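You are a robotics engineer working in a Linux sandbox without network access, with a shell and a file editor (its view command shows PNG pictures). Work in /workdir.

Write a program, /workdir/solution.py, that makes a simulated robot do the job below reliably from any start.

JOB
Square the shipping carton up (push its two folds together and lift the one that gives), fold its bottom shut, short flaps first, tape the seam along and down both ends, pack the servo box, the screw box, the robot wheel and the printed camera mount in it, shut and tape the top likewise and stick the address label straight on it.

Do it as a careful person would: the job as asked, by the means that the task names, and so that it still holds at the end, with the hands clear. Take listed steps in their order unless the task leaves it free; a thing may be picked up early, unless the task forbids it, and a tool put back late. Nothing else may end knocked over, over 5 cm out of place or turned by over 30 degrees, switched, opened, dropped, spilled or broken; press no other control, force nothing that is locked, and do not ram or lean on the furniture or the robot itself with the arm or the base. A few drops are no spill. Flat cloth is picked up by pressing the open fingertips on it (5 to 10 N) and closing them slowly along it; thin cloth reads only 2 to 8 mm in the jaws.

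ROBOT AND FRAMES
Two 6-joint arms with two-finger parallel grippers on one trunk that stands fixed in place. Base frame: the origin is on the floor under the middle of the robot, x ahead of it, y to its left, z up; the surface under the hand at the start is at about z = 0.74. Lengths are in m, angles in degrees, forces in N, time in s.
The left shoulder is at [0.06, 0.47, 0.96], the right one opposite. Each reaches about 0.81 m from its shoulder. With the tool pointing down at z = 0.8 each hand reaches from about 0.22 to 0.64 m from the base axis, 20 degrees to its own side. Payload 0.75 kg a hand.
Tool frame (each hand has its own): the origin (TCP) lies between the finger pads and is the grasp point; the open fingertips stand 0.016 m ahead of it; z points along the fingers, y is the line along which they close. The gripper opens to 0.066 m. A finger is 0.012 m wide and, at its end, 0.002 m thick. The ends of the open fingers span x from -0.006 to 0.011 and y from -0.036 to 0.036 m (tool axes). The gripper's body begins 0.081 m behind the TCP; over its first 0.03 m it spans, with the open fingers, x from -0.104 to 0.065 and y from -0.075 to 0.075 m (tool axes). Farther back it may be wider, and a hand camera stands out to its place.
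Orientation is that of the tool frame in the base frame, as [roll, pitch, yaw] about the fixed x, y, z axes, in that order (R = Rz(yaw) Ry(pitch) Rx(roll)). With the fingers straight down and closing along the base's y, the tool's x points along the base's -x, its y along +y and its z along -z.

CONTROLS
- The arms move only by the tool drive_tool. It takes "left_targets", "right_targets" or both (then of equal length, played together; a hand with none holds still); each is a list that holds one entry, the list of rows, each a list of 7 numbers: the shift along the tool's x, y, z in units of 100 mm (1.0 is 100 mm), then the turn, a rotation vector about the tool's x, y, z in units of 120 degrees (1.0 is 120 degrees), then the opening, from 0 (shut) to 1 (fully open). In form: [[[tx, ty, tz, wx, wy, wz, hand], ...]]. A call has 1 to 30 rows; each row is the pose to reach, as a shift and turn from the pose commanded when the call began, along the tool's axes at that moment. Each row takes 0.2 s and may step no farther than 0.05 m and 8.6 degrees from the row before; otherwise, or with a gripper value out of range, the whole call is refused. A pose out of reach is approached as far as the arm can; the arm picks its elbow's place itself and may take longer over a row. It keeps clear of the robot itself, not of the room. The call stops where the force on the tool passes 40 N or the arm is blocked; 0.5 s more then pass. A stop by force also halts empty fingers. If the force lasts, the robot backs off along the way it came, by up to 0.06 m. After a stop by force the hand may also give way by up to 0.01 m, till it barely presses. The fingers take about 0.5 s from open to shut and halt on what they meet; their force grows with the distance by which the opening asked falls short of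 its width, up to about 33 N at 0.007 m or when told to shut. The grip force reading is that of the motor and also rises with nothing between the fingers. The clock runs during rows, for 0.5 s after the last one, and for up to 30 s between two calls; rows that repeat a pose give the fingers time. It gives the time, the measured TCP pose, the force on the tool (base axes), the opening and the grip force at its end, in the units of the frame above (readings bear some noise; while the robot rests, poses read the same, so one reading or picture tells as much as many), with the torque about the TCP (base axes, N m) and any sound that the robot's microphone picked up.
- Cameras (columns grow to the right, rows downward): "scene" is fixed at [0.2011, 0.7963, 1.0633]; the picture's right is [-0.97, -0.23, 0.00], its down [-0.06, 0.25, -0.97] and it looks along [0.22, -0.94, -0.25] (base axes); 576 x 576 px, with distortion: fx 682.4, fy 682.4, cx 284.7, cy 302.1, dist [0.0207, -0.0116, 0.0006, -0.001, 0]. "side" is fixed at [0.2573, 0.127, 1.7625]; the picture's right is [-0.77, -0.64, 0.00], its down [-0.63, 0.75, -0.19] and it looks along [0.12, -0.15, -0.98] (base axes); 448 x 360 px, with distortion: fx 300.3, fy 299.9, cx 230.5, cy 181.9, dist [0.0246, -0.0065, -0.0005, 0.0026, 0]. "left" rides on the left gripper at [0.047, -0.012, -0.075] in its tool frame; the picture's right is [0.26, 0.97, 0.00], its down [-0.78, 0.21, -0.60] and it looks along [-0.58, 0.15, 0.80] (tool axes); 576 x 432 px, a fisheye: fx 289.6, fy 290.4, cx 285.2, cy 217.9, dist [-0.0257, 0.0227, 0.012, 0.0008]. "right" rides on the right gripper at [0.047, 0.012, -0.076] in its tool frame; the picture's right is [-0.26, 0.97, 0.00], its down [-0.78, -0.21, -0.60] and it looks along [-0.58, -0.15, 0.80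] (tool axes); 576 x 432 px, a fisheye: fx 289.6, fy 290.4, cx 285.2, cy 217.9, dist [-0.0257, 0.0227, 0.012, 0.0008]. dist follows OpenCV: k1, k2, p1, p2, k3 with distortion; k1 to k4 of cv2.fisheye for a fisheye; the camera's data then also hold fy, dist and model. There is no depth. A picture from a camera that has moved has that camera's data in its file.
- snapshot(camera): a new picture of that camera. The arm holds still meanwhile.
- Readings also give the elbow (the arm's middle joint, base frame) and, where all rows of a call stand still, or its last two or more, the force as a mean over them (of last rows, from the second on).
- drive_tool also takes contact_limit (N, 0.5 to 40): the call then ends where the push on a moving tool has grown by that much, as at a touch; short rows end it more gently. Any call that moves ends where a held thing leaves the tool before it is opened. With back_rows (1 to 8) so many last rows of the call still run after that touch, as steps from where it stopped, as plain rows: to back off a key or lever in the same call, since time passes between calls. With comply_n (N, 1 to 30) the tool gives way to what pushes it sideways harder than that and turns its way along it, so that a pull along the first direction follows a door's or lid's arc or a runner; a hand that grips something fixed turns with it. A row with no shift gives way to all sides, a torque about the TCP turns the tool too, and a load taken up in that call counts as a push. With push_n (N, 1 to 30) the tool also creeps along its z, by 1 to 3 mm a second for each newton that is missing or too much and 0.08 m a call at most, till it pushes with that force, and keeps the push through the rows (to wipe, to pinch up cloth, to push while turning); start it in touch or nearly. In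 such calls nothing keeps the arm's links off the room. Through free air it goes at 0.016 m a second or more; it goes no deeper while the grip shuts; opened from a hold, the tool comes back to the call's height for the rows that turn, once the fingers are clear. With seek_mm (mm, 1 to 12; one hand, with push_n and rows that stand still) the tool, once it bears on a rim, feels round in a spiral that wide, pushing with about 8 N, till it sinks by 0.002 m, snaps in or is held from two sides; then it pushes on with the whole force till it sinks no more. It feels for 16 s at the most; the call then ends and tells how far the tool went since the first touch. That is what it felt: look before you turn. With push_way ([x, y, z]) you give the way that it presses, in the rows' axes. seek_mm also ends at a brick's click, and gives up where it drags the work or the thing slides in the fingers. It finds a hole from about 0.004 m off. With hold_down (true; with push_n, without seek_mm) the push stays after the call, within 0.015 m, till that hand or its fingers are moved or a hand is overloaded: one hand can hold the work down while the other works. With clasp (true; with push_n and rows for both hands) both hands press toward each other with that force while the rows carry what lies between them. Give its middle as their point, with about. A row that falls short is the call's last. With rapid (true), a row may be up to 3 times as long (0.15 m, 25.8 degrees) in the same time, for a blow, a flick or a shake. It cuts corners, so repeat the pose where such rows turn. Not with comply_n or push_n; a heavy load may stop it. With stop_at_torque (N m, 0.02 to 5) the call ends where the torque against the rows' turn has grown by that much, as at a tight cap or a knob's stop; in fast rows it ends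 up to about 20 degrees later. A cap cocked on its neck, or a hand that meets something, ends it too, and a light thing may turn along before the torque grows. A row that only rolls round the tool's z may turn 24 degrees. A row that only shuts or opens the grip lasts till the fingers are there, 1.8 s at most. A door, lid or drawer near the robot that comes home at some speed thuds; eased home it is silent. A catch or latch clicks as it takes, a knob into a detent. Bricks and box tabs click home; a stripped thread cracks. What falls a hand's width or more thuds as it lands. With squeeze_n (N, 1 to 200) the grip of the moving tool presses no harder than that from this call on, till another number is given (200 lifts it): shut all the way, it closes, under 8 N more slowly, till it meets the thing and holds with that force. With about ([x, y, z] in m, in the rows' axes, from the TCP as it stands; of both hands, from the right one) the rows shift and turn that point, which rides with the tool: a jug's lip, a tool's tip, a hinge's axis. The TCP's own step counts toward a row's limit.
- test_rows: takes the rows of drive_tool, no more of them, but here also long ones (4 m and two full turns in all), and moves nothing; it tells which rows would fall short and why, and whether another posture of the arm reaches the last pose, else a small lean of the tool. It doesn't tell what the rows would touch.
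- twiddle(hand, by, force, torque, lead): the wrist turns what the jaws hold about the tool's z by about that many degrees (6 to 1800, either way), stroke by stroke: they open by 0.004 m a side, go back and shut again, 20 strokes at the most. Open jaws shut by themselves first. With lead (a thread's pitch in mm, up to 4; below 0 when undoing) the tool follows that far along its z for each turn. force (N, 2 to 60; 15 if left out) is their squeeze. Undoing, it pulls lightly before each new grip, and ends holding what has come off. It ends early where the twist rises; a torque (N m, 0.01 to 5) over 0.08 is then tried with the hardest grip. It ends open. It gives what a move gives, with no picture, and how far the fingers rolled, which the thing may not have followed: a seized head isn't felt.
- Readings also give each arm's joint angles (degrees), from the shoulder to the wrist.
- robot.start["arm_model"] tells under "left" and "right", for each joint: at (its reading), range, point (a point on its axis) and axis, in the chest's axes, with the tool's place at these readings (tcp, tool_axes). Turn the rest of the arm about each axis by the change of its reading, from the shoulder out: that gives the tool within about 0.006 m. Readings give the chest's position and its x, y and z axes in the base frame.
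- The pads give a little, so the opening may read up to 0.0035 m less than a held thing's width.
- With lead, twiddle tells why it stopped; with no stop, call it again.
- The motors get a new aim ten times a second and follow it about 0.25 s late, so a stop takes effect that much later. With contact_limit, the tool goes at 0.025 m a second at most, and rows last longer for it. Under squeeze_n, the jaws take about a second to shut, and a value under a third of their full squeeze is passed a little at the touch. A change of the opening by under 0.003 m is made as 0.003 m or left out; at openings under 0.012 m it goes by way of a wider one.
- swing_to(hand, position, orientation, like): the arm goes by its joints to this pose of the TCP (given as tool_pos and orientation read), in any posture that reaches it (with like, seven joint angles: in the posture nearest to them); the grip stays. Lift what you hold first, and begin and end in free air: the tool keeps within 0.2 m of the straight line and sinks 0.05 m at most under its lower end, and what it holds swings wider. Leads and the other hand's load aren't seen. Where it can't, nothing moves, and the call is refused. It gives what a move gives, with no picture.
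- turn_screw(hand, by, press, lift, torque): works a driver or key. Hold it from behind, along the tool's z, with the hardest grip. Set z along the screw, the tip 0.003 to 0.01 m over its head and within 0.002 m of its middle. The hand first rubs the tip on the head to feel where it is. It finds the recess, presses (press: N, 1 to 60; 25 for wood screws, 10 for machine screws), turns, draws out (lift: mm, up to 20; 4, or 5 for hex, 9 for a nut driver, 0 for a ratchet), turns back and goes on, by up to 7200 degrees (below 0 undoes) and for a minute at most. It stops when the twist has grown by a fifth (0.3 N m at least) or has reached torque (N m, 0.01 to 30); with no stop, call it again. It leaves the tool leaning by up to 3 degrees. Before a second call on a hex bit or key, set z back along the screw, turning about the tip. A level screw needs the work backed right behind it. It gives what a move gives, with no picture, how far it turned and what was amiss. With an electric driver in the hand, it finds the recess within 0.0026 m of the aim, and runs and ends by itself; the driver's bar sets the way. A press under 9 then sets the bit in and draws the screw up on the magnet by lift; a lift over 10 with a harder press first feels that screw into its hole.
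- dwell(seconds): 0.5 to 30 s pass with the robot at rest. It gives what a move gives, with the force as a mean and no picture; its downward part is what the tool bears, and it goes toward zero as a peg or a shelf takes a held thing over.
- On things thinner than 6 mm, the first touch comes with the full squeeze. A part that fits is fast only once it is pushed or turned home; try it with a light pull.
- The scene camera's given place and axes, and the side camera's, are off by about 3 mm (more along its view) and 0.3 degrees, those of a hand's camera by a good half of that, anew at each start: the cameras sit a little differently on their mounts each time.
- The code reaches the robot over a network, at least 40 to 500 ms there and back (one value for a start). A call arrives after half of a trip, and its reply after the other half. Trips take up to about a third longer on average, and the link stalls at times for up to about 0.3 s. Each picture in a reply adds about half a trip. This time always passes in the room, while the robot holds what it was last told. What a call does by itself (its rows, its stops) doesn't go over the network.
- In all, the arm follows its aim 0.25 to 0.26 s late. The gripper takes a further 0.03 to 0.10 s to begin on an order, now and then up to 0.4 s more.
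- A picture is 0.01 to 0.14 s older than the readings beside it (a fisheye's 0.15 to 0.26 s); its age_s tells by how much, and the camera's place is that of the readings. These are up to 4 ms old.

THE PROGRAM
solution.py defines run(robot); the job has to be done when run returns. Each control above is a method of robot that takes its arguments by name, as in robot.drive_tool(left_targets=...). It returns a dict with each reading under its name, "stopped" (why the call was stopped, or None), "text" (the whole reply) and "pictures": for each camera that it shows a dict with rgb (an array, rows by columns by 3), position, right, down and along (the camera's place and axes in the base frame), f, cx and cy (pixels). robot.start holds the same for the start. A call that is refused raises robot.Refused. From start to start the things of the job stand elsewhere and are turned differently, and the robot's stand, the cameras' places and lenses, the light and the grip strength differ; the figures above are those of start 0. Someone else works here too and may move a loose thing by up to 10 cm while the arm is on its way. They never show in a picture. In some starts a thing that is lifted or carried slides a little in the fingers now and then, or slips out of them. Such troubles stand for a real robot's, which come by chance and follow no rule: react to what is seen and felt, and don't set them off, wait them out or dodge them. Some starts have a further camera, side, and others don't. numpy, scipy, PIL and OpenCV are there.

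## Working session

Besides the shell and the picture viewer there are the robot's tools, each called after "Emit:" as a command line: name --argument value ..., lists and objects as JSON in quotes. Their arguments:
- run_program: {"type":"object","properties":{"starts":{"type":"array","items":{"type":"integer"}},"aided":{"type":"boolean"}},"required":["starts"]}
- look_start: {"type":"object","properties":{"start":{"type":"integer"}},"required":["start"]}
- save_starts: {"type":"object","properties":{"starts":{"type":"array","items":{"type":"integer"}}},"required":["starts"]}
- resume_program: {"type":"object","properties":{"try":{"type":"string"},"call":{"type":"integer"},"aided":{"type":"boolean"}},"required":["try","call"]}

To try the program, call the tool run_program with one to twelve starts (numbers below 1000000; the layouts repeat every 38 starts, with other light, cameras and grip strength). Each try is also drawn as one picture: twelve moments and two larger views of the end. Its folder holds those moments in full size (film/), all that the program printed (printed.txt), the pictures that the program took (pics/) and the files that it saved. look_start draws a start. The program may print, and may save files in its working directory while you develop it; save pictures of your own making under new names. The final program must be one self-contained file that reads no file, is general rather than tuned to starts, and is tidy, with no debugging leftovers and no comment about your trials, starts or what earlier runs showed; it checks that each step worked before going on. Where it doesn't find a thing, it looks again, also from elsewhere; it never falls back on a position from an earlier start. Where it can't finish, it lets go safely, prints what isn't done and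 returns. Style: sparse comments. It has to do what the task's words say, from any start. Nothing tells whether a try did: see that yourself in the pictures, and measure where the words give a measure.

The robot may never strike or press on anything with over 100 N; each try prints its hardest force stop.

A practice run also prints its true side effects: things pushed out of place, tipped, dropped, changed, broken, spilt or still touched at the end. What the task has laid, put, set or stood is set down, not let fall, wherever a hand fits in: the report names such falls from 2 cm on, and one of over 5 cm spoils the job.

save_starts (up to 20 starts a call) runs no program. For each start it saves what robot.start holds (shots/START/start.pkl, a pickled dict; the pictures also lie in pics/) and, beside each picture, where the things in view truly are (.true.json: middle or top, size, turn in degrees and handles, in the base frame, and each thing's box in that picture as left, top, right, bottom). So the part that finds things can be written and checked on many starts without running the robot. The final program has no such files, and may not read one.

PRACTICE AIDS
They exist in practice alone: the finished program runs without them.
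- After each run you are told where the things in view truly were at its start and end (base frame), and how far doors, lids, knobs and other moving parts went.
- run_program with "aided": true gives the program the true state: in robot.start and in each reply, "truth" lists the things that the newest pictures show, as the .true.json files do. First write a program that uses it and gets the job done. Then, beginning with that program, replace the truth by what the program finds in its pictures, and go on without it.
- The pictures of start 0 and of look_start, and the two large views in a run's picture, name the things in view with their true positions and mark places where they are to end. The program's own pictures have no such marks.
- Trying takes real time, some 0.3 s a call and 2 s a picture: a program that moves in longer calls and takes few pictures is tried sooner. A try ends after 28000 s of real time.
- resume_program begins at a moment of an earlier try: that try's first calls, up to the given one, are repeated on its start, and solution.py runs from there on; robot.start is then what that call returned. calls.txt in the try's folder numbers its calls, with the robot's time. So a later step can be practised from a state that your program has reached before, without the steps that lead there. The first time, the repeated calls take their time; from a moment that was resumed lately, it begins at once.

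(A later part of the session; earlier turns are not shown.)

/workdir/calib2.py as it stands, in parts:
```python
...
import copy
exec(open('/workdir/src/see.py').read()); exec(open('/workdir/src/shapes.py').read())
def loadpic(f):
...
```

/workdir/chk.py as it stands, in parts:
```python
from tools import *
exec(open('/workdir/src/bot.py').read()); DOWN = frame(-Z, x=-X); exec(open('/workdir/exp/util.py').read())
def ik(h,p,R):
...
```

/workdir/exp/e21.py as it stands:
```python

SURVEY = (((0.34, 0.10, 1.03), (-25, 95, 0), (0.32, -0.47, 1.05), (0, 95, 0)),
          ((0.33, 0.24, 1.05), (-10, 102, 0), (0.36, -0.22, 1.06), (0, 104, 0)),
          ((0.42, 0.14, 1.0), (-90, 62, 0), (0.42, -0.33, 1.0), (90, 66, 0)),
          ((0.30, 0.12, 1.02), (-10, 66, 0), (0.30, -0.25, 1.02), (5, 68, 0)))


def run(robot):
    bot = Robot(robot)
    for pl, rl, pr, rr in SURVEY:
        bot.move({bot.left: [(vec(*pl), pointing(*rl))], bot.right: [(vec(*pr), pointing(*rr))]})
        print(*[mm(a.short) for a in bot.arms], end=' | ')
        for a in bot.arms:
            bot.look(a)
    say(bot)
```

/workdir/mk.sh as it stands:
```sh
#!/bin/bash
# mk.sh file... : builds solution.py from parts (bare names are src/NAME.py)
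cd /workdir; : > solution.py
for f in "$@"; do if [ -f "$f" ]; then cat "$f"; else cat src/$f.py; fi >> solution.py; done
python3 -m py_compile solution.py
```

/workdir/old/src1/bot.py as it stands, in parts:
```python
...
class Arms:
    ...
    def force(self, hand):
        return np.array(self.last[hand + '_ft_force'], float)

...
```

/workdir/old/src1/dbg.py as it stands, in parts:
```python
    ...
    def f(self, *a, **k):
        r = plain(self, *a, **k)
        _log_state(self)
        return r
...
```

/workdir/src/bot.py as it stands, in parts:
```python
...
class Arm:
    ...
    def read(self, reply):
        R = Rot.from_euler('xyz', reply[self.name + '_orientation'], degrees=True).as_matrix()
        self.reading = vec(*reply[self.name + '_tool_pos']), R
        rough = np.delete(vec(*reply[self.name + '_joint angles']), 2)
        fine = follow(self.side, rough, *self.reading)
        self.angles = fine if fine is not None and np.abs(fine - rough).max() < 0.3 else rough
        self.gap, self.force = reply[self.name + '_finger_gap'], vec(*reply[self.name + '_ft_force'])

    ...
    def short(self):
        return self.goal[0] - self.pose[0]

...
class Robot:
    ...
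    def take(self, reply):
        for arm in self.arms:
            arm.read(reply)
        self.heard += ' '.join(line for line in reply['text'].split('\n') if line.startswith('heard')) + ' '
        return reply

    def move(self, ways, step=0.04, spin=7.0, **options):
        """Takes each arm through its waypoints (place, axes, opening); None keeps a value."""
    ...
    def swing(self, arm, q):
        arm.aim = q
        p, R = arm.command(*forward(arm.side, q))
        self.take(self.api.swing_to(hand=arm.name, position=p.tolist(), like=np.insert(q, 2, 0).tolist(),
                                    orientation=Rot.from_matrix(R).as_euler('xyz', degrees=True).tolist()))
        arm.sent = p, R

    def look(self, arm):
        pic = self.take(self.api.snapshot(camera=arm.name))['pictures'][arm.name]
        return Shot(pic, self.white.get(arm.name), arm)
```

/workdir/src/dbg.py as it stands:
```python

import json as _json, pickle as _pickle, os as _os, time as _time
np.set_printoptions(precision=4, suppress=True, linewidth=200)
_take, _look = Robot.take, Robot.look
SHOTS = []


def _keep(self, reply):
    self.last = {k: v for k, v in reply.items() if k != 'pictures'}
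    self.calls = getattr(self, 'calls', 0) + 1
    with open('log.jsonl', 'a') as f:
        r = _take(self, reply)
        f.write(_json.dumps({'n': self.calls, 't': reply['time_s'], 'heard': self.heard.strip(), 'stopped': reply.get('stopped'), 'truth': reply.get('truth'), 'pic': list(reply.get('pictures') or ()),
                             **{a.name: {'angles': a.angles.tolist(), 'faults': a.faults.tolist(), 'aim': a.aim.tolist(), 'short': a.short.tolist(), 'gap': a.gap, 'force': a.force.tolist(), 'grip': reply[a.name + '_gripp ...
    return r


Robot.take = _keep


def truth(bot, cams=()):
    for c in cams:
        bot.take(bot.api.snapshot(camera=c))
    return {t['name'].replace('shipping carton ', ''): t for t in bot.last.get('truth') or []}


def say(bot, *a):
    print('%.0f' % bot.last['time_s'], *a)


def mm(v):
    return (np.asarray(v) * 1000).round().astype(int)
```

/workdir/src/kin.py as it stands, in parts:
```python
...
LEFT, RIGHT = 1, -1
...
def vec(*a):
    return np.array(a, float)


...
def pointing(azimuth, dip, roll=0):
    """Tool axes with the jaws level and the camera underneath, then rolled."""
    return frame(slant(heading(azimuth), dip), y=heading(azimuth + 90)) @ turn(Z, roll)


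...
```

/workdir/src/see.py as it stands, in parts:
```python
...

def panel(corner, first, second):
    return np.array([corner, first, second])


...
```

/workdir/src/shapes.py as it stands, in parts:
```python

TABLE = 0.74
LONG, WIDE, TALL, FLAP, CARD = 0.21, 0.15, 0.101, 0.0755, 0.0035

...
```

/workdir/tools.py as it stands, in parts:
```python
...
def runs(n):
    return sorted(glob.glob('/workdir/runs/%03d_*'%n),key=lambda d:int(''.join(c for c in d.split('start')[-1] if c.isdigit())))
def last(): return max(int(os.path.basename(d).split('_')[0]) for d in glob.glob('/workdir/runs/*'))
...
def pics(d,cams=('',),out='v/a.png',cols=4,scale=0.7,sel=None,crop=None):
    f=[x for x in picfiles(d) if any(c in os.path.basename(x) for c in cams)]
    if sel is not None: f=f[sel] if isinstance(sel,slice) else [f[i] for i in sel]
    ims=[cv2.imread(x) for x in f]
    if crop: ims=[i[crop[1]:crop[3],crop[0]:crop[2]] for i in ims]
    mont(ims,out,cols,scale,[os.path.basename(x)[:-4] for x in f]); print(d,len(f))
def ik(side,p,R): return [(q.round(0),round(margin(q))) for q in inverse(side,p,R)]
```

```bash
cd /workdir; python3 - <<'E'
import re
s=open('src/see.py').read()
i=s.index('def panel(')
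open('src/see.py','w').write('\n\n'+s[i:])
s=open('src/shapes.py').read().replace('TABLE = 0.74\n','')
open('src/shapes.py','w').write(s)
s=open('src/bot.py').read()
s=s.replace("pic = self.take(self.api.snapshot(camera=arm.name))['pictures'][arm.name]","pic = self.api.snapshot(camera=arm.name)['pictures'][arm.name]")
open('src/bot.py','w').write(s)
open('src/dbg.py','w').write('''

import json as _json, pickle as _pickle, os as _os, time as _time
np.set_printoptions(precision=4, suppress=True, linewidth=200)
_init, _take = Robot.__init__, Robot.take


class _Api:
    def __init__(self, robot, bot):
        self._r, self._bot = robot, bot

    def __getattr__(self, name):
        return getattr(self._r, name)

    def snapshot(self, camera):
        reply = self._r.snapshot(camera=camera)
        _note(self._bot, reply)
        return reply


def _note(self, reply):
    self.last.update({k: v for k, v in reply.items() if k != 'pictures'})
    self.calls += 1
    with open('log.jsonl', 'a') as f:
        f.write(_json.dumps({'n': self.calls, 't': self.last['time_s'], 'heard': self.heard.strip(), 'stopped': reply.get('stopped'), 'truth': reply.get('truth'), 'pic': list(reply.get('pictures') or ()),
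                             'white': {k: list(map(float, v)) for k, v in self.white.items()}, 'tag': getattr(self, 'tag', ''),
                             **{a.name: {'angles': a.angles.tolist(), 'faults': a.faults.tolist(), 'aim': a.aim.tolist(), 'short': a.short.tolist(), 'gap': a.gap, 'force': a.force.tolist(), 'grip': self.last[a.name + '_gripper_force']} for a in self.arms}}) + '\\n')


def _start(self, robot):
    self.last, self.calls = {k: v for k, v in robot.start.items() if k != 'pictures'}, 0
    _init(self, robot)
    self.api = _Api(robot, self)
    global BOT
    BOT = self


def _keep(self, reply):
    r = _take(self, reply)
    _note(self, reply)
    return r


Robot.__init__, Robot.take = _start, _keep


def truth(cams=()):
    for c in cams:
        BOT.api.snapshot(camera=c)
    return {t['name'].replace('shipping carton ', ''): t for t in BOT.last.get('truth') or []}


def say(*a):
    with open('say.txt', 'a') as f:
        print('%.0f #%d' % (BOT.last['time_s'], BOT.calls), *a, file=f)


def mm(v):
    return (np.asarray(v) * 1000).round().astype(int)
''')
open('exp/e21.py','w').write('''

SURVEY = (((0.34, 0.10, 1.03), (-25, 95, 0), (0.32, -0.47, 1.05), (0, 95, 0)),
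          ((0.33, 0.24, 1.05), (-10, 102, 0), (0.36, -0.22, 1.06), (0, 104, 0)),
          ((0.42, 0.14, 1.0), (-90, 62, 0), (0.42, -0.33, 1.0), (90, 66, 0)),
          ((0.30, 0.12, 1.02), (-10, 66, 0), (0.30, -0.25, 1.02), (5, 68, 0)))


def run(robot):
    bot = Robot(robot)
    for a in bot.arms:
        bot.swing(a, a.q)
    for pl, rl, pr, rr in SURVEY:
        bot.move({bot.left: [(vec(*pl), pointing(*rl))], bot.right: [(vec(*pr), pointing(*rr))]})
        say(*[mm(a.short) for a in bot.arms])
        for a in bot.arms:
            bot.look(a)
    bot.move({bot.left: [(vec(0.4, 0.6, 1.2), pointing(60, 0))]})
    bot.look(bot.left)
''')
E
./mk.sh kin cam bot dbg exp/e21.py; python3 -c "
from tools import *
print(ik(LEFT,vec(0.4,0.6,1.2),pointing(60,0)))
"
```

```text
[(array([ 10., -21., 123., -94.,  71., 103.]), 55), (array([ 10., -21., 123.,  86., -71., -77.]), 34)]
```

Emit:
run_program --starts '[0]' --aided true

```text
start 0: the program ran to its end; ended at 17 s after 16 calls; force stops 0; side effects: none; picture: runs/045_start0/film.png
truly, at the start (base frame, m): shipping carton middle [0.427, -0.12, 0.742], turned -117.0 degrees; servo box middle [0.292, 0.128, 0.754], turned -13.0 degrees; shipping carton inside top [0.387, -0.1, 0.818], turned -117.0 degrees; screw box middle [0.409, 0.29, 0.756], turned 156.0 degrees; robot wheel middle [0.391, 0.151, 0.751], turned 16.0 degrees; printed camera mount middle [0.401, 0.064, 0.757], turned 89.0 degrees; address label middle [0.565, 0.12, 0.815], turned -64.0 degrees; shipping carton back bottom flap middle [0.28, -0.214, 0.751], turned to 0.0 degrees (shut 90.0, open 0.0); shipping carton front bottom flap middle [0.347, -0.08, 0.742], turned to 0.0 degrees (shut 90.0, open 0.0);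 shipping carton left bottom flap middle [0.364, -0.055, 0.748], turned to 0.0 degrees (shut 90.0, open 0.0); shipping carton back wall middle [0.359, -0.254, 0.751], turned to 178.0 degrees (shut 90.0, open 0.0); shipping carton right bottom flap middle [0.27, -0.242, 0.744], turned to -0.0 degrees (shut 90.0, open 0.0); shipping carton left wall middle [0.44, -0.093, 0.748], turned to 2.0 degrees (shut 90.0, open 0.0); shipping carton back top flap middle [0.439, -0.294, 0.751], turned to 0.0 degrees (shut 90.0, open 0.0); shipping carton front top flap middle [0.506, -0.16, 0.742], turned to 0.0 degrees (shut 90.0, open 0.0); shipping carton left top flap middle [0.516, -0.131, 0.748], turned to 0.0 degrees (shut 90.0, open 0.0)
truly, at the end (base frame, m): shipping carton middle [0.427, -0.12, 0.742], turned -117.0 degrees; servo box middle [0.292, 0.128, 0.754], turned -13.0 degrees; shipping carton inside top [0.387, -0.1, 0.818], turned -117.0 degrees; screw box middle [0.409, 0.29, 0.756], turned 156.0 degrees; robot wheel middle [0.391, 0.151, 0.751], turned 16.0 degrees; printed camera mount middle [0.401, 0.064, 0.757], turned 89.0 degrees; address label middle [0.565, 0.12, 0.815], turned -64.0 degrees; shipping carton back bottom flap middle [0.28, -0.214, 0.751], turned to 0.0 degrees (shut 90.0, open 0.0); shipping carton back wall middle [0.359, -0.254, 0.751], turned to 178.0 degrees (shut 90.0, open 0.0); shipping carton right bottom flap middle [0.27, -0.242, 0.744], turned to -0.0 degrees (shut 90.0, open 0.0); shipping carton back top flap middle [0.439, -0.294, 0.751], turned to 0.0 degrees (shut 90.0, open 0.0); shipping carton front bottom flap middle [0.347, -0.08, 0.742], turned to 0.0 degrees (shut 90.0, open 0.0); shipping carton left bottom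 flap middle [0.364, -0.055, 0.748], turned to 0.0 degrees (shut 90.0, open 0.0); shipping carton left wall middle [0.44, -0.093, 0.748], turned to 2.0 degrees (shut 90.0, open 0.0); shipping carton front top flap middle [0.506, -0.16, 0.742], turned to 0.0 degrees (shut 90.0, open 0.0); red tape gun middle [0.445, -0.453, 0.769], turned 12.0 degrees
truly, parts that move: shipping carton back bottom flap turns from 90 (shut) to 0 (open) degrees: 0 at the start, 0 to 0 on the way, 0 at the end; shipping carton front bottom flap turns from 90 (shut) to 0 (open) degrees: 0 at the start, 0 to 0 on the way, 0 at the end; shipping carton left bottom flap turns from 90 (shut) to 0 (open) degrees: 0 at the start, 0 to 0 on the way, 0 at the end; shipping carton back wall turns from 90 (shut) to 0 (open) degrees: 178 at the start, 178 to 178 on the way, 178 at the end; shipping carton right bottom flap turns from 90 (shut) to 0 (open) degrees: -0 at the start, -0 to -0 on the way, -0 at the end; shipping carton left wall turns from 90 (shut) to 0 (open) degrees: 2 at the start, 2 to 2 on the way, 2 at the end; shipping carton back top flap turns from 90 (shut) to 0 (open) degrees: 0 at the start, 0 to 0 on the way, 0 at the end; shipping carton front top flap turns from 90 (shut) to 0 (open) degrees: 0 at the start, 0 to 0 on the way, 0 at the end
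```

```bash
cd /workdir; cat runs/045_start0/say.txt; python3 -c "
from tools import *
pics(runs(45)[0],sel=slice(0,8),cols=4,scale=0.8)
"
```

```text
4 #3 [-1  0 -1] [ 0  0 -1]
6 #6 [0 0 0] [0 0 1]
10 #9 [ 1  1 -1] [0 0 1]
13 #12 [ 0  0 -1] [-1  0  0]
/workdir/runs/045_start0 8
```

View /workdir/v/a.png

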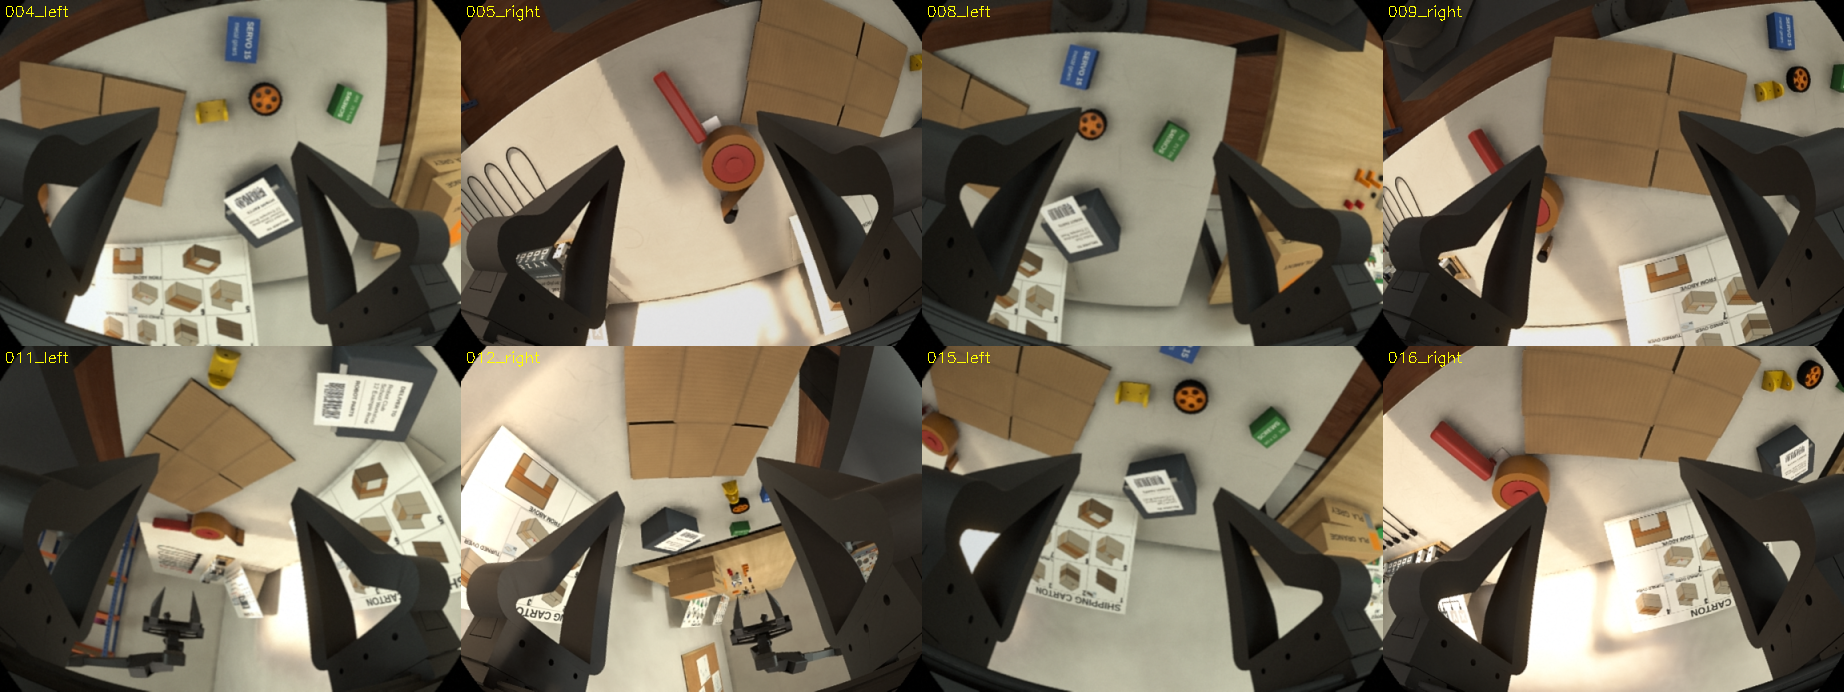

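```bash
cd /workdir; head -n -2 exp/e21.py > /tmp/e && mv /tmp/e exp/e21.py; ./mk.sh kin cam bot dbg exp/e21.py
```

```text
(no output)
```

Emit:
run_program --starts '[1,2,3,4,5,6,7,8,9,10,11,12]' --aided true

```text
start 1: the program ran to its end; ended at 15 s after 14 calls; force stops 0; side effects: none; picture: runs/046_start1/film.png
truly, at the start (base frame, m): shipping carton middle [0.392, -0.043, 0.742], turned -77.0 degrees; servo box middle [0.318, 0.176, 0.754], turned -115.0 degrees; shipping carton inside top [0.349, -0.053, 0.818], turned -77.0 degrees; screw box middle [0.414, 0.184, 0.756], turned -37.0 degrees; robot wheel middle [0.418, 0.288, 0.751], turned 68.0 degrees; printed camera mount middle [0.33, 0.297, 0.757], turned 37.0 degrees; address label middle [0.592, 0.253, 0.815], turned -87.0 degrees; shipping carton left bottom flap middle [0.303, -0.032, 0.748], turned to 0.0 degrees (shut 90.0, open 0.0); shipping carton front bottom flap middle [0.305, -0.062, 0.742], turned to 0.0 degrees (shut 90.0, open 0.0); shipping carton left wall middle [0.385, -0.013, 0.748], turned to 2.0 degrees (shut 90.0, open 0.0); shipping carton back bottom flap middle [0.339, -0.208, 0.751], turned to 0.0 degrees (shut 90.0, open 0.0); shipping carton back wall middle [0.425, -0.189, 0.751], turned to 178.0 degrees (shut 90.0, open 0.0); shipping carton right bottom flap middle [0.349, -0.237, 0.744], turned to -0.0 degrees (shut 90.0, open 0.0); shipping carton left top flap middle [0.468, 0.005, 0.748], turned to 0.0 degrees (shut 90.0, open 0.0); shipping carton front top flap middle [0.479, -0.023, 0.742], turned to 0.0 degrees (shut 90.0, open 0.0); shipping carton back top flap middle [0.512, -0.169, 0.751], turned to 0.0 degrees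 (shut 90.0, open 0.0)
truly, at the end (base frame, m): shipping carton middle [0.392, -0.043, 0.742], turned -77.0 degrees; servo box middle [0.318, 0.176, 0.754], turned -115.0 degrees; shipping carton inside top [0.349, -0.053, 0.818], turned -77.0 degrees; screw box middle [0.414, 0.184, 0.756], turned -37.0 degrees; robot wheel middle [0.418, 0.288, 0.751], turned 68.0 degrees; printed camera mount middle [0.33, 0.297, 0.757], turned 37.0 degrees; address label middle [0.592, 0.253, 0.815], turned -87.0 degrees; shipping carton back bottom flap middle [0.339, -0.208, 0.751], turned to 0.0 degrees (shut 90.0, open 0.0); shipping carton right bottom flap middle [0.349, -0.237, 0.744], turned to -0.0 degrees (shut 90.0, open 0.0); shipping carton back wall middle [0.425, -0.189, 0.751], turned to 178.0 degrees (shut 90.0, open 0.0); shipping carton left bottom flap middle [0.303, -0.032, 0.748], turned to 0.0 degrees (shut 90.0, open 0.0); shipping carton left wall middle [0.385, -0.013, 0.748], turned to 2.0 degrees (shut 90.0, open 0.0); shipping carton front bottom flap middle [0.305, -0.062, 0.742], turned to 0.0 degrees (shut 90.0, open 0.0); shipping carton left top flap middle [0.468, 0.005, 0.748], turned to 0.0 degrees (shut 90.0, open 0.0); shipping carton back top flap middle [0.512, -0.169, 0.751], turned to 0.0 degrees (shut 90.0, open 0.0); shipping carton front top flap middle [0.479, -0.023, 0.742], turned to 0.0 degrees (shut 90.0, open 0.0)
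truly, parts that move: shipping carton left bottom flap turns from 90 (shut) to 0 (open) degrees: 0 at the start, 0 to 0 on the way, 0 at the end; shipping carton front bottom flap turns from 90 (shut) to 0 (open) degrees: 0 at the start, 0 to 0 on the way, 0 at the end; shipping carton left wall turns from 90 (shut) to 0 (open) degrees: 2 at the start, 2 to 2 on the way, 2 at the end; shipping carton back bottom flap turns from 90 (shut) to 0 (open) degrees: 0 at the start, 0 to 0 on the way, 0 at the end; shipping carton back wall turns from 90 (shut) to 0 (open) degrees: 178 at the start, 178 to 178 on the way, 178 at the end; shipping carton right bottom flap turns from 90 (shut) to 0 (open) degrees: -0 at the start, -0 to -0 on the way, -0 at the end; shipping carton left top flap turns from 90 (shut) to 0 (open) degrees: 0 at the start, 0 to 0 on the way, 0 at the end; shipping carton front top flap turns from 90 (shut) to 0 (open) degrees: 0 at the start, 0 to 0 on the way, 0 at the end

start 2: the program ran to its end; ended at 17 s after 14 calls; force stops 0; side effects: none; picture: runs/046_start2/film.png
truly, at the start (base frame, m): shipping carton middle [0.465, -0.222, 0.742], turned -112.0 degrees; servo box middle [0.324, 0.038, 0.754], turned -155.0 degrees; shipping carton inside top [0.424, -0.205, 0.818], turned -112.0 degrees; screw box middle [0.334, 0.222, 0.756], turned 131.0 degrees; robot wheel middle [0.425, 0.042, 0.751], turned 156.0 degrees; printed camera mount middle [0.423, 0.128, 0.757], turned 142.0 degrees; address label middle [0.527, 0.044, 0.815], turned -96.0 degrees; shipping carton left bottom flap middle [0.398, -0.162, 0.748], turned to 0.0 degrees (shut 90.0, open 0.0); shipping carton front bottom flap middle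 [0.383, -0.188, 0.742], turned to 0.0 degrees (shut 90.0, open 0.0); label feeder middle [0.553, 0.041, 0.777], turned -96.0 degrees; shipping carton left wall middle [0.476, -0.194, 0.748], turned to 2.0 degrees (shut 90.0, open 0.0); shipping carton back bottom flap middle [0.327, -0.327, 0.751], turned to 0.0 degrees (shut 90.0, open 0.0); shipping carton back wall middle [0.409, -0.361, 0.751], turned to 178.0 degrees (shut 90.0, open 0.0); shipping carton right bottom flap middle [0.319, -0.357, 0.744], turned to -0.0 degrees (shut 90.0, open 0.0); shipping carton left top flap middle [0.555, -0.225, 0.748], turned to 0.0 degrees (shut 90.0, open 0.0); shipping carton front top flap middle [0.548, -0.255, 0.742], turned to 0.0 degrees (shut 90.0, open 0.0)
truly, at the end (base frame, m): shipping carton middle [0.465, -0.222, 0.742], turned -112.0 degrees; servo box middle [0.324, 0.038, 0.754], turned -155.0 degrees; shipping carton inside top [0.424, -0.205, 0.818], turned -112.0 degrees; screw box middle [0.334, 0.222, 0.756], turned 131.0 degrees; robot wheel middle [0.425, 0.042, 0.751], turned 156.0 degrees; printed camera mount middle [0.423, 0.128, 0.757], turned 142.0 degrees; address label middle [0.527, 0.044, 0.815], turned -96.0 degrees; shipping carton back bottom flap middle [0.327, -0.327, 0.751], turned to 0.0 degrees (shut 90.0, open 0.0); shipping carton front bottom flap middle [0.383, -0.188, 0.742], turned to 0.0 degrees (shut 90.0, open 0.0); shipping carton right bottom flap middle [0.319, -0.357, 0.744], turned to -0.0 degrees (shut 90.0, open 0.0); shipping carton left bottom flap middle [0.398, -0.162, 0.748], turned to 0.0 degrees (shut 90.0, open 0.0); shipping carton back wall middle [0.409, -0.361, 0.751], turned to 178.0 degrees (shut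 90.0, open 0.0); shipping carton left wall middle [0.476, -0.194, 0.748], turned to 2.0 degrees (shut 90.0, open 0.0); label feeder middle [0.553, 0.041, 0.777], turned -96.0 degrees; shipping carton back top flap middle [0.491, -0.394, 0.751], turned to 0.0 degrees (shut 90.0, open 0.0); shipping carton front top flap middle [0.548, -0.255, 0.742], turned to 0.0 degrees (shut 90.0, open 0.0)
truly, parts that move: shipping carton left bottom flap turns from 90 (shut) to 0 (open) degrees: 0 at the start, 0 to 0 on the way, 0 at the end; shipping carton front bottom flap turns from 90 (shut) to 0 (open) degrees: 0 at the start, 0 to 0 on the way, 0 at the end; shipping carton left wall turns from 90 (shut) to 0 (open) degrees: 2 at the start, 2 to 2 on the way, 2 at the end; shipping carton back bottom flap turns from 90 (shut) to 0 (open) degrees: 0 at the start, 0 to 0 on the way, 0 at the end; shipping carton back wall turns from 90 (shut) to 0 (open) degrees: 178 at the start, 178 to 178 on the way, 178 at the end; shipping carton right bottom flap turns from 90 (shut) to 0 (open) degrees: -0 at the start, -0 to -0 on the way, -0 at the end; shipping carton left top flap turns from 90 (shut) to 0 (open) degrees: 0 at the start, 0 to 0 on the way, 0 at the end; shipping carton front top flap turns from 90 (shut) to 0 (open) degrees: 0 at the start, 0 to 0 on the way, 0 at the end

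start 3: the program ran to its end; ended at 15 s after 14 calls; force stops 0; side effects: none; picture: runs/046_start3/film.png
truly, at the start (base frame, m): servo box middle [0.302, 0.055, 0.754], turned -160.0 degrees; shipping carton inside top [0.415, -0.084, 0.818], turned -109.0 degrees; screw box middle [0.322, 0.291, 0.756], turned -98.0 degrees; robot wheel middle [0.372, 0.178, 0.751], turned -68.0 degrees; printed camera mount middle [0.438, 0.083, 0.757], turned 93.0 degrees; address label middle [0.496, 0.291, 0.815], turned -86.0 degrees; shipping carton front bottom flap middle [0.373, -0.069, 0.742], turned to 0.0 degrees (shut 90.0, open 0.0); shipping carton left bottom flap middle [0.387, -0.042, 0.748], turned to 0.0 degrees (shut 90.0, open 0.0); shipping carton back bottom flap middle [0.324, -0.211, 0.751], turned to 0.0 degrees (shut 90.0, open 0.0); shipping carton right bottom flap middle [0.318, -0.24, 0.744], turned to -0.0 degrees (shut 90.0, open 0.0); shipping carton left wall middle [0.467, -0.07, 0.748], turned to 2.0 degrees (shut 90.0, open 0.0); shipping carton back wall middle [0.408, -0.24, 0.751], turned to 178.0 degrees (shut 90.0, open 0.0); shipping carton right wall middle [0.398, -0.268, 0.744], turned to 2.0 degrees (shut 90.0, open 0.0); shipping carton left top flap middle [0.547, -0.098, 0.748], turned to 0.0 degrees (shut 90.0, open 0.0); shipping carton front top flap middle [0.541, -0.128, 0.742], turned to 0.0 degrees (shut 90.0, open 0.0); shipping carton back top flap middle [0.492, -0.269, 0.751], turned to -0.0 degrees (shut 90.0, open 0.0)
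truly, at the end (base frame, m): shipping carton middle [0.457, -0.098, 0.742], turned -109.0 degrees; servo box middle [0.302, 0.055, 0.754], turned -160.0 degrees; shipping carton inside top [0.415, -0.084, 0.818], turned -109.0 degrees; screw box middle [0.322, 0.291, 0.756], turned -98.0 degrees; robot wheel middle [0.372, 0.178, 0.751], turned -68.0 degrees; printed camera mount middle [0.438, 0.083, 0.757], turned 93.0 degrees; address label middle [0.496, 0.291, 0.815], turned -86.0 degrees; shipping carton back bottom flap middle [0.324, -0.211, 0.751], turned to 0.0 degrees (shut 90.0, open 0.0); shipping carton right bottom flap middle [0.318, -0.24, 0.744], turned to -0.0 degrees (shut 90.0, open 0.0); shipping carton back wall middle [0.408, -0.24, 0.751], turned to 178.0 degrees (shut 90.0, open 0.0); shipping carton right wall middle [0.398, -0.268, 0.744], turned to 2.0 degrees (shut 90.0, open 0.0); shipping carton back top flap middle [0.492, -0.269, 0.751], turned to -0.0 degrees (shut 90.0, open 0.0); shipping carton left bottom flap middle [0.387, -0.042, 0.748], turned to 0.0 degrees (shut 90.0, open 0.0); shipping carton front bottom flap middle [0.373, -0.069, 0.742], turned to 0.0 degrees (shut 90.0, open 0.0); red tape gun middle [0.457, -0.438, 0.769], turned -4.0 degrees; shipping carton left wall middle [0.467, -0.07, 0.748], turned to 2.0 degrees (shut 90.0, open 0.0)
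truly, parts that move: shipping carton front bottom flap turns from 90 (shut) to 0 (open) degrees: 0 at the start, 0 to 0 on the way, 0 at the end; shipping carton left bottom flap turns from 90 (shut) to 0 (open) degrees: 0 at the start, 0 to 0 on the way, 0 at the end; shipping carton back bottom flap turns from 90 (shut) to 0 (open) degrees: 0 at the start, 0 to 0 on the way, 0 at the end; shipping carton right bottom flap turns from 90 (shut) to 0 (open) degrees: -0 at the start, -0 to -0 on the way, -0 at the end; shipping carton left wall turns from 90 (shut) to 0 (open) degrees: 2 at the start, 2 to 2 on the way, 2 at the end; shipping carton back wall turns from 90 (shut) to 0 (open) degrees: 178 at the start, 178 to 178 on the way, 178 at the end; shipping carton right wall turns from 90 (shut) to 0 (open) degrees: 2 at the start, 2 to 2 on the way, 2 at the end; shipping carton left top flap turns from 90 (shut) to 0 (open) degrees: 0 at the start, 0 to 0 on the way, 0 at the end

start 4: the program ran to its end; ended at 14 s after 14 calls; force stops 0; side effects: none; picture: runs/046_start4/film.png
truly, at the start (base frame, m): shipping carton middle [0.43, 0.004, 0.742], turned -92.0 degrees; servo box middle [0.339, 0.165, 0.754], turned 2.0 degrees; shipping carton inside top [0.385, 0.005, 0.818], turned -92.0 degrees; screw box middle [0.375, 0.351, 0.756], turned 37.0 degrees; robot wheel middle [0.436, 0.258, 0.751], turned -33.0 degrees; printed camera mount middle [0.287, 0.364, 0.757], turned -155.0 degrees; address label middle [0.565, 0.264, 0.815], turned -121.0 degrees; shipping carton left bottom flap middle [0.346, 0.036, 0.748], turned to 0.0 degrees (shut 90.0, open 0.0); shipping carton front bottom flap middle [0.341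, 0.006, 0.742], turned to 0.0 degrees (shut 90.0, open 0.0); label feeder middle [0.587, 0.25, 0.777], turned -121.0 degrees; shipping carton back bottom flap middle [0.337, -0.143, 0.751], turned to 0.0 degrees (shut 90.0, open 0.0); shipping carton left wall middle [0.431, 0.034, 0.748], turned to 2.0 degrees (shut 90.0, open 0.0); shipping carton right bottom flap middle [0.34, -0.174, 0.744], turned to -0.0 degrees (shut 90.0, open 0.0); shipping carton back wall middle [0.425, -0.146, 0.751], turned to 178.0 degrees (shut 90.0, open 0.0); shipping carton right wall middle [0.424, -0.176, 0.744], turned to 2.0 degrees (shut 90.0, open 0.0); shipping carton left top flap middle [0.516, 0.031, 0.748], turned to 0.0 degrees (shut 90.0, open 0.0)
truly, at the end (base frame, m): shipping carton middle [0.43, 0.004, 0.742], turned -92.0 degrees; servo box middle [0.339, 0.165, 0.754], turned 2.0 degrees; shipping carton inside top [0.385, 0.005, 0.818], turned -92.0 degrees; screw box middle [0.375, 0.351, 0.756], turned 37.0 degrees; robot wheel middle [0.436, 0.258, 0.751], turned -33.0 degrees; printed camera mount middle [0.287, 0.364, 0.757], turned -155.0 degrees; address label middle [0.565, 0.264, 0.815], turned -121.0 degrees; shipping carton left bottom flap middle [0.346, 0.036, 0.748], turned to 0.0 degrees (shut 90.0, open 0.0); shipping carton right bottom flap middle [0.34, -0.174, 0.744], turned to -0.0 degrees (shut 90.0, open 0.0); shipping carton back bottom flap middle [0.337, -0.143, 0.751], turned to 0.0 degrees (shut 90.0, open 0.0); shipping carton front bottom flap middle [0.341, 0.006, 0.742], turned to 0.0 degrees (shut 90.0, open 0.0); shipping carton left wall middle [0.431, 0.034, 0.748], turned to 2.0 degrees (shut 90.0, open 0.0); shipping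 carton right wall middle [0.424, -0.176, 0.744], turned to 2.0 degrees (shut 90.0, open 0.0); shipping carton back wall middle [0.425, -0.146, 0.751], turned to 178.0 degrees (shut 90.0, open 0.0); red tape gun middle [0.445, -0.384, 0.769], turned 15.0 degrees; shipping carton left top flap middle [0.516, 0.031, 0.748], turned to 0.0 degrees (shut 90.0, open 0.0)
truly, parts that move: shipping carton left bottom flap turns from 90 (shut) to 0 (open) degrees: 0 at the start, 0 to 0 on the way, 0 at the end; shipping carton front bottom flap turns from 90 (shut) to 0 (open) degrees: 0 at the start, 0 to 0 on the way, 0 at the end; shipping carton back bottom flap turns from 90 (shut) to 0 (open) degrees: 0 at the start, 0 to 0 on the way, 0 at the end; shipping carton left wall turns from 90 (shut) to 0 (open) degrees: 2 at the start, 2 to 2 on the way, 2 at the end; shipping carton right bottom flap turns from 90 (shut) to 0 (open) degrees: -0 at the start, -0 to -0 on the way, -0 at the end; shipping carton back wall turns from 90 (shut) to 0 (open) degrees: 178 at the start, 178 to 178 on the way, 178 at the end; shipping carton right wall turns from 90 (shut) to 0 (open) degrees: 2 at the start, 2 to 2 on the way, 2 at the end; shipping carton left top flap turns from 90 (shut) to 0 (open) degrees: 0 at the start, 0 to 0 on the way, 0 at the end

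start 5: the program ran to its end; ended at 14 s after 14 calls; force stops 0; side effects: none; picture: runs/046_start5/film.png
truly, at the start (base frame, m): shipping carton middle [0.351, -0.098, 0.742], turned -63.0 degrees; servo box middle [0.302, 0.077, 0.754], turned -64.0 degrees; shipping carton inside top [0.311, -0.118, 0.818], turned -63.0 degrees; screw box middle [0.346, 0.168, 0.756], turned 28.0 degrees; robot wheel middle [0.354, 0.271, 0.751], turned -15.0 degrees; printed camera mount middle [0.504, 0.011, 0.757], turned 105.0 degrees; address label middle [0.511, 0.219, 0.815], turned -106.0 degrees; label feeder middle [0.536, 0.212, 0.777], turned -106.0 degrees; shipping carton left bottom flap middle [0.262, -0.109, 0.748], turned to 0.0 degrees (shut 90.0, open 0.0); shipping carton front bottom flap middle [0.272, -0.138, 0.742], turned to 0.0 degrees (shut 90.0, open 0.0); shipping carton left top flap middle [0.414, -0.033, 0.748], turned to 0.0 degrees (shut 90.0, open 0.0); shipping carton left wall middle [0.338, -0.071, 0.748], turned to 2.0 degrees (shut 90.0, open 0.0); shipping carton back bottom flap middle [0.339, -0.272, 0.751], turned to 0.0 degrees (shut 90.0, open 0.0); shipping carton front top flap middle [0.43, -0.058, 0.742], turned to 0.0 degrees (shut 90.0, open 0.0); shipping carton back wall middle [0.418, -0.232, 0.751], turned to 178.0 degrees (shut 90.0, open 0.0); shipping carton back top flap middle [0.498, -0.192, 0.751], turned to 0.0 degrees (shut 90.0, open 0.0)
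truly, at the end (base frame, m): shipping carton middle [0.351, -0.098, 0.742], turned -63.0 degrees; servo box middle [0.302, 0.077, 0.754], turned -64.0 degrees; shipping carton inside top [0.311, -0.118, 0.818], turned -63.0 degrees; screw box middle [0.346, 0.168, 0.756], turned 28.0 degrees; robot wheel middle [0.354, 0.271, 0.751], turned -15.0 degrees; printed camera mount middle [0.504, 0.011, 0.757], turned 105.0 degrees; address label middle [0.511, 0.219, 0.815], turned -106.0 degrees; shipping carton back bottom flap middle [0.339, -0.272, 0.751], turned to 0.0 degrees (shut 90.0, open 0.0); shipping carton back wall middle [0.418, -0.232, 0.751], turned to 178.0 degrees (shut 90.0, open 0.0); shipping carton front bottom flap middle [0.272, -0.138, 0.742], turned to 0.0 degrees (shut 90.0, open 0.0); shipping carton left bottom flap middle [0.262, -0.109, 0.748], turned to 0.0 degrees (shut 90.0, open 0.0); shipping carton left wall middle [0.338, -0.071, 0.748], turned to 2.0 degrees (shut 90.0, open 0.0); shipping carton left top flap middle [0.414, -0.033, 0.748], turned to 0.0 degrees (shut 90.0, open 0.0); shipping carton back top flap middle [0.498, -0.192, 0.751], turned to 0.0 degrees (shut 90.0, open 0.0); shipping carton front top flap middle [0.43, -0.058, 0.742], turned to 0.0 degrees (shut 90.0, open 0.0); label feeder middle [0.536, 0.212, 0.777], turned -106.0 degrees
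truly, parts that move: shipping carton left bottom flap turns from 90 (shut) to 0 (open) degrees: 0 at the start, 0 to 0 on the way, 0 at the end; shipping carton front bottom flap turns from 90 (shut) to 0 (open) degrees: 0 at the start, 0 to 0 on the way, 0 at the end; shipping carton left top flap turns from 90 (shut) to 0 (open) degrees: 0 at the start, 0 to 0 on the way, 0 at the end; shipping carton left wall turns from 90 (shut) to 0 (open) degrees: 2 at the start, 2 to 2 on the way, 2 at the end; shipping carton back bottom flap turns from 90 (shut) to 0 (open) degrees: 0 at the start, 0 to 0 on the way, 0 at the end; shipping carton front top flap turns from 90 (shut) to 0 (open) degrees: 0 at the start, 0 to 0 on the way, 0 at the end; shipping carton back wall turns from 90 (shut) to 0 (open) degrees: 178 at the start, 178 to 178 on the way, 178 at the end; shipping carton back top flap turns from 90 (shut) to 0 (open) degrees: 0 at the start, 0 to 0 on the way, 0 at the end

start 6: the program ran to its end; ended at 14 s after 14 calls; force stops 0; side effects: none; picture: runs/046_start6/film.png
truly, at the start (base frame, m): shipping carton middle [0.455, -0.089, 0.742], turned -97.0 degrees; servo box middle [0.33, 0.134, 0.754], turned 110.0 degrees; shipping carton inside top [0.411, -0.083, 0.818], turned -97.0 degrees; screw box middle [0.418, 0.093, 0.756], turned -174.0 degrees; robot wheel middle [0.502, 0.194, 0.751], turned 94.0 degrees; printed camera mount middle [0.439, 0.312, 0.757], turned 21.0 degrees; address label middle [0.617, 0.147, 0.815], turned -77.0 degrees; shipping carton left bottom flap middle [0.374, -0.049, 0.748], turned to 0.0 degrees (shut 90.0, open 0.0); shipping carton front bottom flap middle [0.367,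 -0.078, 0.742], turned to 0.0 degrees (shut 90.0, open 0.0); shipping carton left wall middle [0.459, -0.059, 0.748], turned to 2.0 degrees (shut 90.0, open 0.0); shipping carton back bottom flap middle [0.349, -0.227, 0.751], turned to 0.0 degrees (shut 90.0, open 0.0); shipping carton back wall middle [0.438, -0.237, 0.751], turned to 178.0 degrees (shut 90.0, open 0.0); shipping carton right bottom flap middle [0.35, -0.257, 0.744], turned to -0.0 degrees (shut 90.0, open 0.0); shipping carton left top flap middle [0.543, -0.069, 0.748], turned to 0.0 degrees (shut 90.0, open 0.0); shipping carton front top flap middle [0.543, -0.099, 0.742], turned to 0.0 degrees (shut 90.0, open 0.0); shipping carton back top flap middle [0.526, -0.248, 0.751], turned to 0.0 degrees (shut 90.0, open 0.0)
truly, at the end (base frame, m): shipping carton middle [0.455, -0.089, 0.742], turned -97.0 degrees; servo box middle [0.33, 0.134, 0.754], turned 110.0 degrees; shipping carton inside top [0.411, -0.083, 0.818], turned -97.0 degrees; screw box middle [0.418, 0.093, 0.756], turned -174.0 degrees; robot wheel middle [0.502, 0.194, 0.751], turned 94.0 degrees; printed camera mount middle [0.439, 0.312, 0.757], turned 21.0 degrees; address label middle [0.617, 0.147, 0.815], turned -77.0 degrees; shipping carton back bottom flap middle [0.349, -0.227, 0.751], turned to 0.0 degrees (shut 90.0, open 0.0); shipping carton right bottom flap middle [0.35, -0.257, 0.744], turned to -0.0 degrees (shut 90.0, open 0.0); shipping carton back wall middle [0.438, -0.237, 0.751], turned to 178.0 degrees (shut 90.0, open 0.0); shipping carton left bottom flap middle [0.374, -0.049, 0.748], turned to 0.0 degrees (shut 90.0, open 0.0); shipping carton front bottom flap middle [0.367, -0.078, 0.742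], turned to 0.0 degrees (shut 90.0, open 0.0); shipping carton back top flap middle [0.526, -0.248, 0.751], turned to 0.0 degrees (shut 90.0, open 0.0); shipping carton left wall middle [0.459, -0.059, 0.748], turned to 2.0 degrees (shut 90.0, open 0.0); shipping carton front top flap middle [0.543, -0.099, 0.742], turned to 0.0 degrees (shut 90.0, open 0.0); shipping carton left top flap middle [0.543, -0.069, 0.748], turned to 0.0 degrees (shut 90.0, open 0.0)
truly, parts that move: shipping carton left bottom flap turns from 90 (shut) to 0 (open) degrees: 0 at the start, 0 to 0 on the way, 0 at the end; shipping carton front bottom flap turns from 90 (shut) to 0 (open) degrees: 0 at the start, 0 to 0 on the way, 0 at the end; shipping carton left wall turns from 90 (shut) to 0 (open) degrees: 2 at the start, 2 to 2 on the way, 2 at the end; shipping carton back bottom flap turns from 90 (shut) to 0 (open) degrees: 0 at the start, 0 to 0 on the way, 0 at the end; shipping carton back wall turns from 90 (shut) to 0 (open) degrees: 178 at the start, 178 to 178 on the way, 178 at the end; shipping carton right bottom flap turns from 90 (shut) to 0 (open) degrees: -0 at the start, -0 to -0 on the way, -0 at the end; shipping carton left top flap turns from 90 (shut) to 0 (open) degrees: 0 at the start, 0 to 0 on the way, 0 at the end; shipping carton front top flap turns from 90 (shut) to 0 (open) degrees: 0 at the start, 0 to 0 on the way, 0 at the end

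start 7: the program ran to its end; ended at 18 s after 14 calls; force stops 0; side effects: none; picture: runs/046_start7/film.png
truly, at the start (base frame, m): shipping carton middle [0.399, -0.147, 0.742], turned -68.0 degrees; servo box middle [0.302, 0.04, 0.754], turned 161.0 degrees; shipping carton inside top [0.357, -0.164, 0.818], turned -68.0 degrees; screw box middle [0.402, 0.144, 0.756], turned -20.0 degrees; robot wheel middle [0.409, 0.03, 0.751], turned 21.0 degrees; printed camera mount middle [0.565, 0.007, 0.757], turned -36.0 degrees; address label middle [0.559, 0.131, 0.815], turned -65.0 degrees; shipping carton left bottom flap middle [0.309, -0.151, 0.748], turned to 0.0 degrees (shut 90.0, open 0.0); shipping carton front bottom flap middle [0.316, -0.181, 0.742], turned to 0.0 degrees (shut 90.0, open 0.0); shipping carton back bottom flap middle [0.372, -0.32, 0.751], turned to 0.0 degrees (shut 90.0, open 0.0); shipping carton left wall middle [0.387, -0.119, 0.748], turned to 2.0 degrees (shut 90.0, open 0.0); shipping carton back wall middle [0.455, -0.287, 0.751], turned to 178.0 degrees (shut 90.0, open 0.0); shipping carton right bottom flap middle [0.387, -0.346, 0.744], turned to -0.0 degrees (shut 90.0, open 0.0); shipping carton left top flap middle [0.466, -0.088, 0.748], turned to 0.0 degrees (shut 90.0, open 0.0); label feeder middle [0.582, 0.142, 0.777], turned -65.0 degrees; shipping carton front top flap middle [0.481, -0.114, 0.742], turned to 0.0 degrees (shut 90.0, open 0.0)
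truly, at the end (base frame, m): shipping carton middle [0.399, -0.147, 0.742], turned -68.0 degrees; servo box middle [0.302, 0.04, 0.754], turned 161.0 degrees; shipping carton inside top [0.357, -0.164, 0.818], turned -68.0 degrees; screw box middle [0.402, 0.144, 0.756], turned -20.0 degrees; robot wheel middle [0.409, 0.03, 0.751], turned 21.0 degrees; printed camera mount middle [0.565, 0.007, 0.757], turned -36.0 degrees; address label middle [0.559, 0.131, 0.815], turned -65.0 degrees; shipping carton back bottom flap middle [0.372, -0.32, 0.751], turned to 0.0 degrees (shut 90.0, open 0.0); shipping carton front bottom flap middle [0.316, -0.181, 0.742], turned to 0.0 degrees (shut 90.0, open 0.0); shipping carton left bottom flap middle [0.309, -0.151, 0.748], turned to 0.0 degrees (shut 90.0, open 0.0); shipping carton right bottom flap middle [0.387, -0.346, 0.744], turned to -0.0 degrees (shut 90.0, open 0.0); shipping carton back wall middle [0.455, -0.287, 0.751], turned to 178.0 degrees (shut 90.0, open 0.0); shipping carton left wall middle [0.387, -0.119, 0.748], turned to 2.0 degrees (shut 90.0, open 0.0); shipping carton left top flap middle [0.466, -0.088, 0.748], turned to 0.0 degrees (shut 90.0, open 0.0); shipping carton back top flap middle [0.537, -0.253, 0.751], turned to 0.0 degrees (shut 90.0, open 0.0); shipping carton front top flap middle [0.481, -0.114, 0.742], turned to 0.0 degrees (shut 90.0, open 0.0)
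truly, parts that move: shipping carton left bottom flap turns from 90 (shut) to 0 (open) degrees: 0 at the start, 0 to 0 on the way, 0 at the end; shipping carton front bottom flap turns from 90 (shut) to 0 (open) degrees: 0 at the start, 0 to 0 on the way, 0 at the end; shipping carton back bottom flap turns from 90 (shut) to 0 (open) degrees: 0 at the start, 0 to 0 on the way, 0 at the end; shipping carton left wall turns from 90 (shut) to 0 (open) degrees: 2 at the start, 2 to 2 on the way, 2 at the end; shipping carton back wall turns from 90 (shut) to 0 (open) degrees: 178 at the start, 178 to 178 on the way, 178 at the end; shipping carton right bottom flap turns from 90 (shut) to 0 (open) degrees: -0 at the start, -0 to -0 on the way, -0 at the end; shipping carton left top flap turns from 90 (shut) to 0 (open) degrees: 0 at the start, 0 to 0 on the way, 0 at the end; shipping carton front top flap turns from 90 (shut) to 0 (open) degrees: 0 at the start, 0 to 0 on the way, 0 at the end

start 8: the program ran to its end; ended at 13 s after 14 calls; force stops 0; side effects: none; picture: runs/046_start8/film.png
truly, at the start (base frame, m): shipping carton middle [0.522, -0.251, 0.742], turned -123.0 degrees; servo box middle [0.332, -0.117, 0.754], turned -140.0 degrees; shipping carton inside top [0.484, -0.227, 0.818], turned -123.0 degrees; screw box middle [0.42, 0.072, 0.756], turned -179.0 degrees; robot wheel middle [0.438, -0.035, 0.751], turned -170.0 degrees; printed camera mount middle [0.47, 0.164, 0.757], turned -177.0 degrees; address label middle [0.593, 0.025, 0.815], turned -85.0 degrees; shipping carton back wall middle [0.441, -0.377, 0.751], turned to 178.0 degrees (shut 90.0, open 0.0); shipping carton back bottom flap middle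 [0.366, -0.329, 0.751], turned to 0.0 degrees (shut 90.0, open 0.0); shipping carton right bottom flap middle [0.353, -0.357, 0.744], turned to -0.0 degrees (shut 90.0, open 0.0); shipping carton back top flap middle [0.516, -0.425, 0.751], turned to 0.0 degrees (shut 90.0, open 0.0); shipping carton front bottom flap middle [0.447, -0.203, 0.742], turned to 0.0 degrees (shut 90.0, open 0.0); shipping carton left wall middle [0.538, -0.225, 0.748], turned to 2.0 degrees (shut 90.0, open 0.0); shipping carton left bottom flap middle [0.467, -0.18, 0.748], turned to 0.0 degrees (shut 90.0, open 0.0); shipping carton front top flap middle [0.597, -0.299, 0.742], turned to 0.0 degrees (shut 90.0, open 0.0); shipping carton left top flap middle [0.61, -0.271, 0.748], turned to 0.0 degrees (shut 90.0, open 0.0)
truly, at the end (base frame, m): shipping carton middle [0.522, -0.251, 0.742], turned -123.0 degrees; servo box middle [0.332, -0.117, 0.754], turned -140.0 degrees; shipping carton inside top [0.484, -0.227, 0.818], turned -123.0 degrees; screw box middle [0.42, 0.072, 0.756], turned -179.0 degrees; robot wheel middle [0.438, -0.035, 0.751], turned -170.0 degrees; printed camera mount middle [0.47, 0.164, 0.757], turned -177.0 degrees; address label middle [0.593, 0.025, 0.815], turned -85.0 degrees; shipping carton back bottom flap middle [0.366, -0.329, 0.751], turned to 0.0 degrees (shut 90.0, open 0.0); shipping carton right bottom flap middle [0.353, -0.357, 0.744], turned to -0.0 degrees (shut 90.0, open 0.0); shipping carton front bottom flap middle [0.447, -0.203, 0.742], turned to 0.0 degrees (shut 90.0, open 0.0); shipping carton left bottom flap middle [0.467, -0.18, 0.748], turned to 0.0 degrees (shut 90.0, open 0.0); shipping carton back wall middle [0.441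, -0.377, 0.751], turned to 178.0 degrees (shut 90.0, open 0.0); shipping carton left wall middle [0.538, -0.225, 0.748], turned to 2.0 degrees (shut 90.0, open 0.0); shipping carton back top flap middle [0.516, -0.425, 0.751], turned to 0.0 degrees (shut 90.0, open 0.0); shipping carton front top flap middle [0.597, -0.299, 0.742], turned to 0.0 degrees (shut 90.0, open 0.0); shipping carton left top flap middle [0.61, -0.271, 0.748], turned to 0.0 degrees (shut 90.0, open 0.0)
truly, parts that move: shipping carton back wall turns from 90 (shut) to 0 (open) degrees: 178 at the start, 178 to 178 on the way, 178 at the end; shipping carton back bottom flap turns from 90 (shut) to 0 (open) degrees: 0 at the start, 0 to 0 on the way, 0 at the end; shipping carton right bottom flap turns from 90 (shut) to 0 (open) degrees: -0 at the start, -0 to -0 on the way, -0 at the end; shipping carton back top flap turns from 90 (shut) to 0 (open) degrees: 0 at the start, 0 to 0 on the way, 0 at the end; shipping carton front bottom flap turns from 90 (shut) to 0 (open) degrees: 0 at the start, 0 to 0 on the way, 0 at the end; shipping carton left wall turns from 90 (shut) to 0 (open) degrees: 2 at the start, 2 to 2 on the way, 2 at the end; shipping carton left bottom flap turns from 90 (shut) to 0 (open) degrees: 0 at the start, 0 to 0 on the way, 0 at the end; shipping carton front top flap turns from 90 (shut) to 0 (open) degrees: 0 at the start, 0 to 0 on the way, 0 at the end

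start 9: the program ran to its end; ended at 14 s after 14 calls; force stops 0; side effects: none; picture: runs/046_start9/film.png
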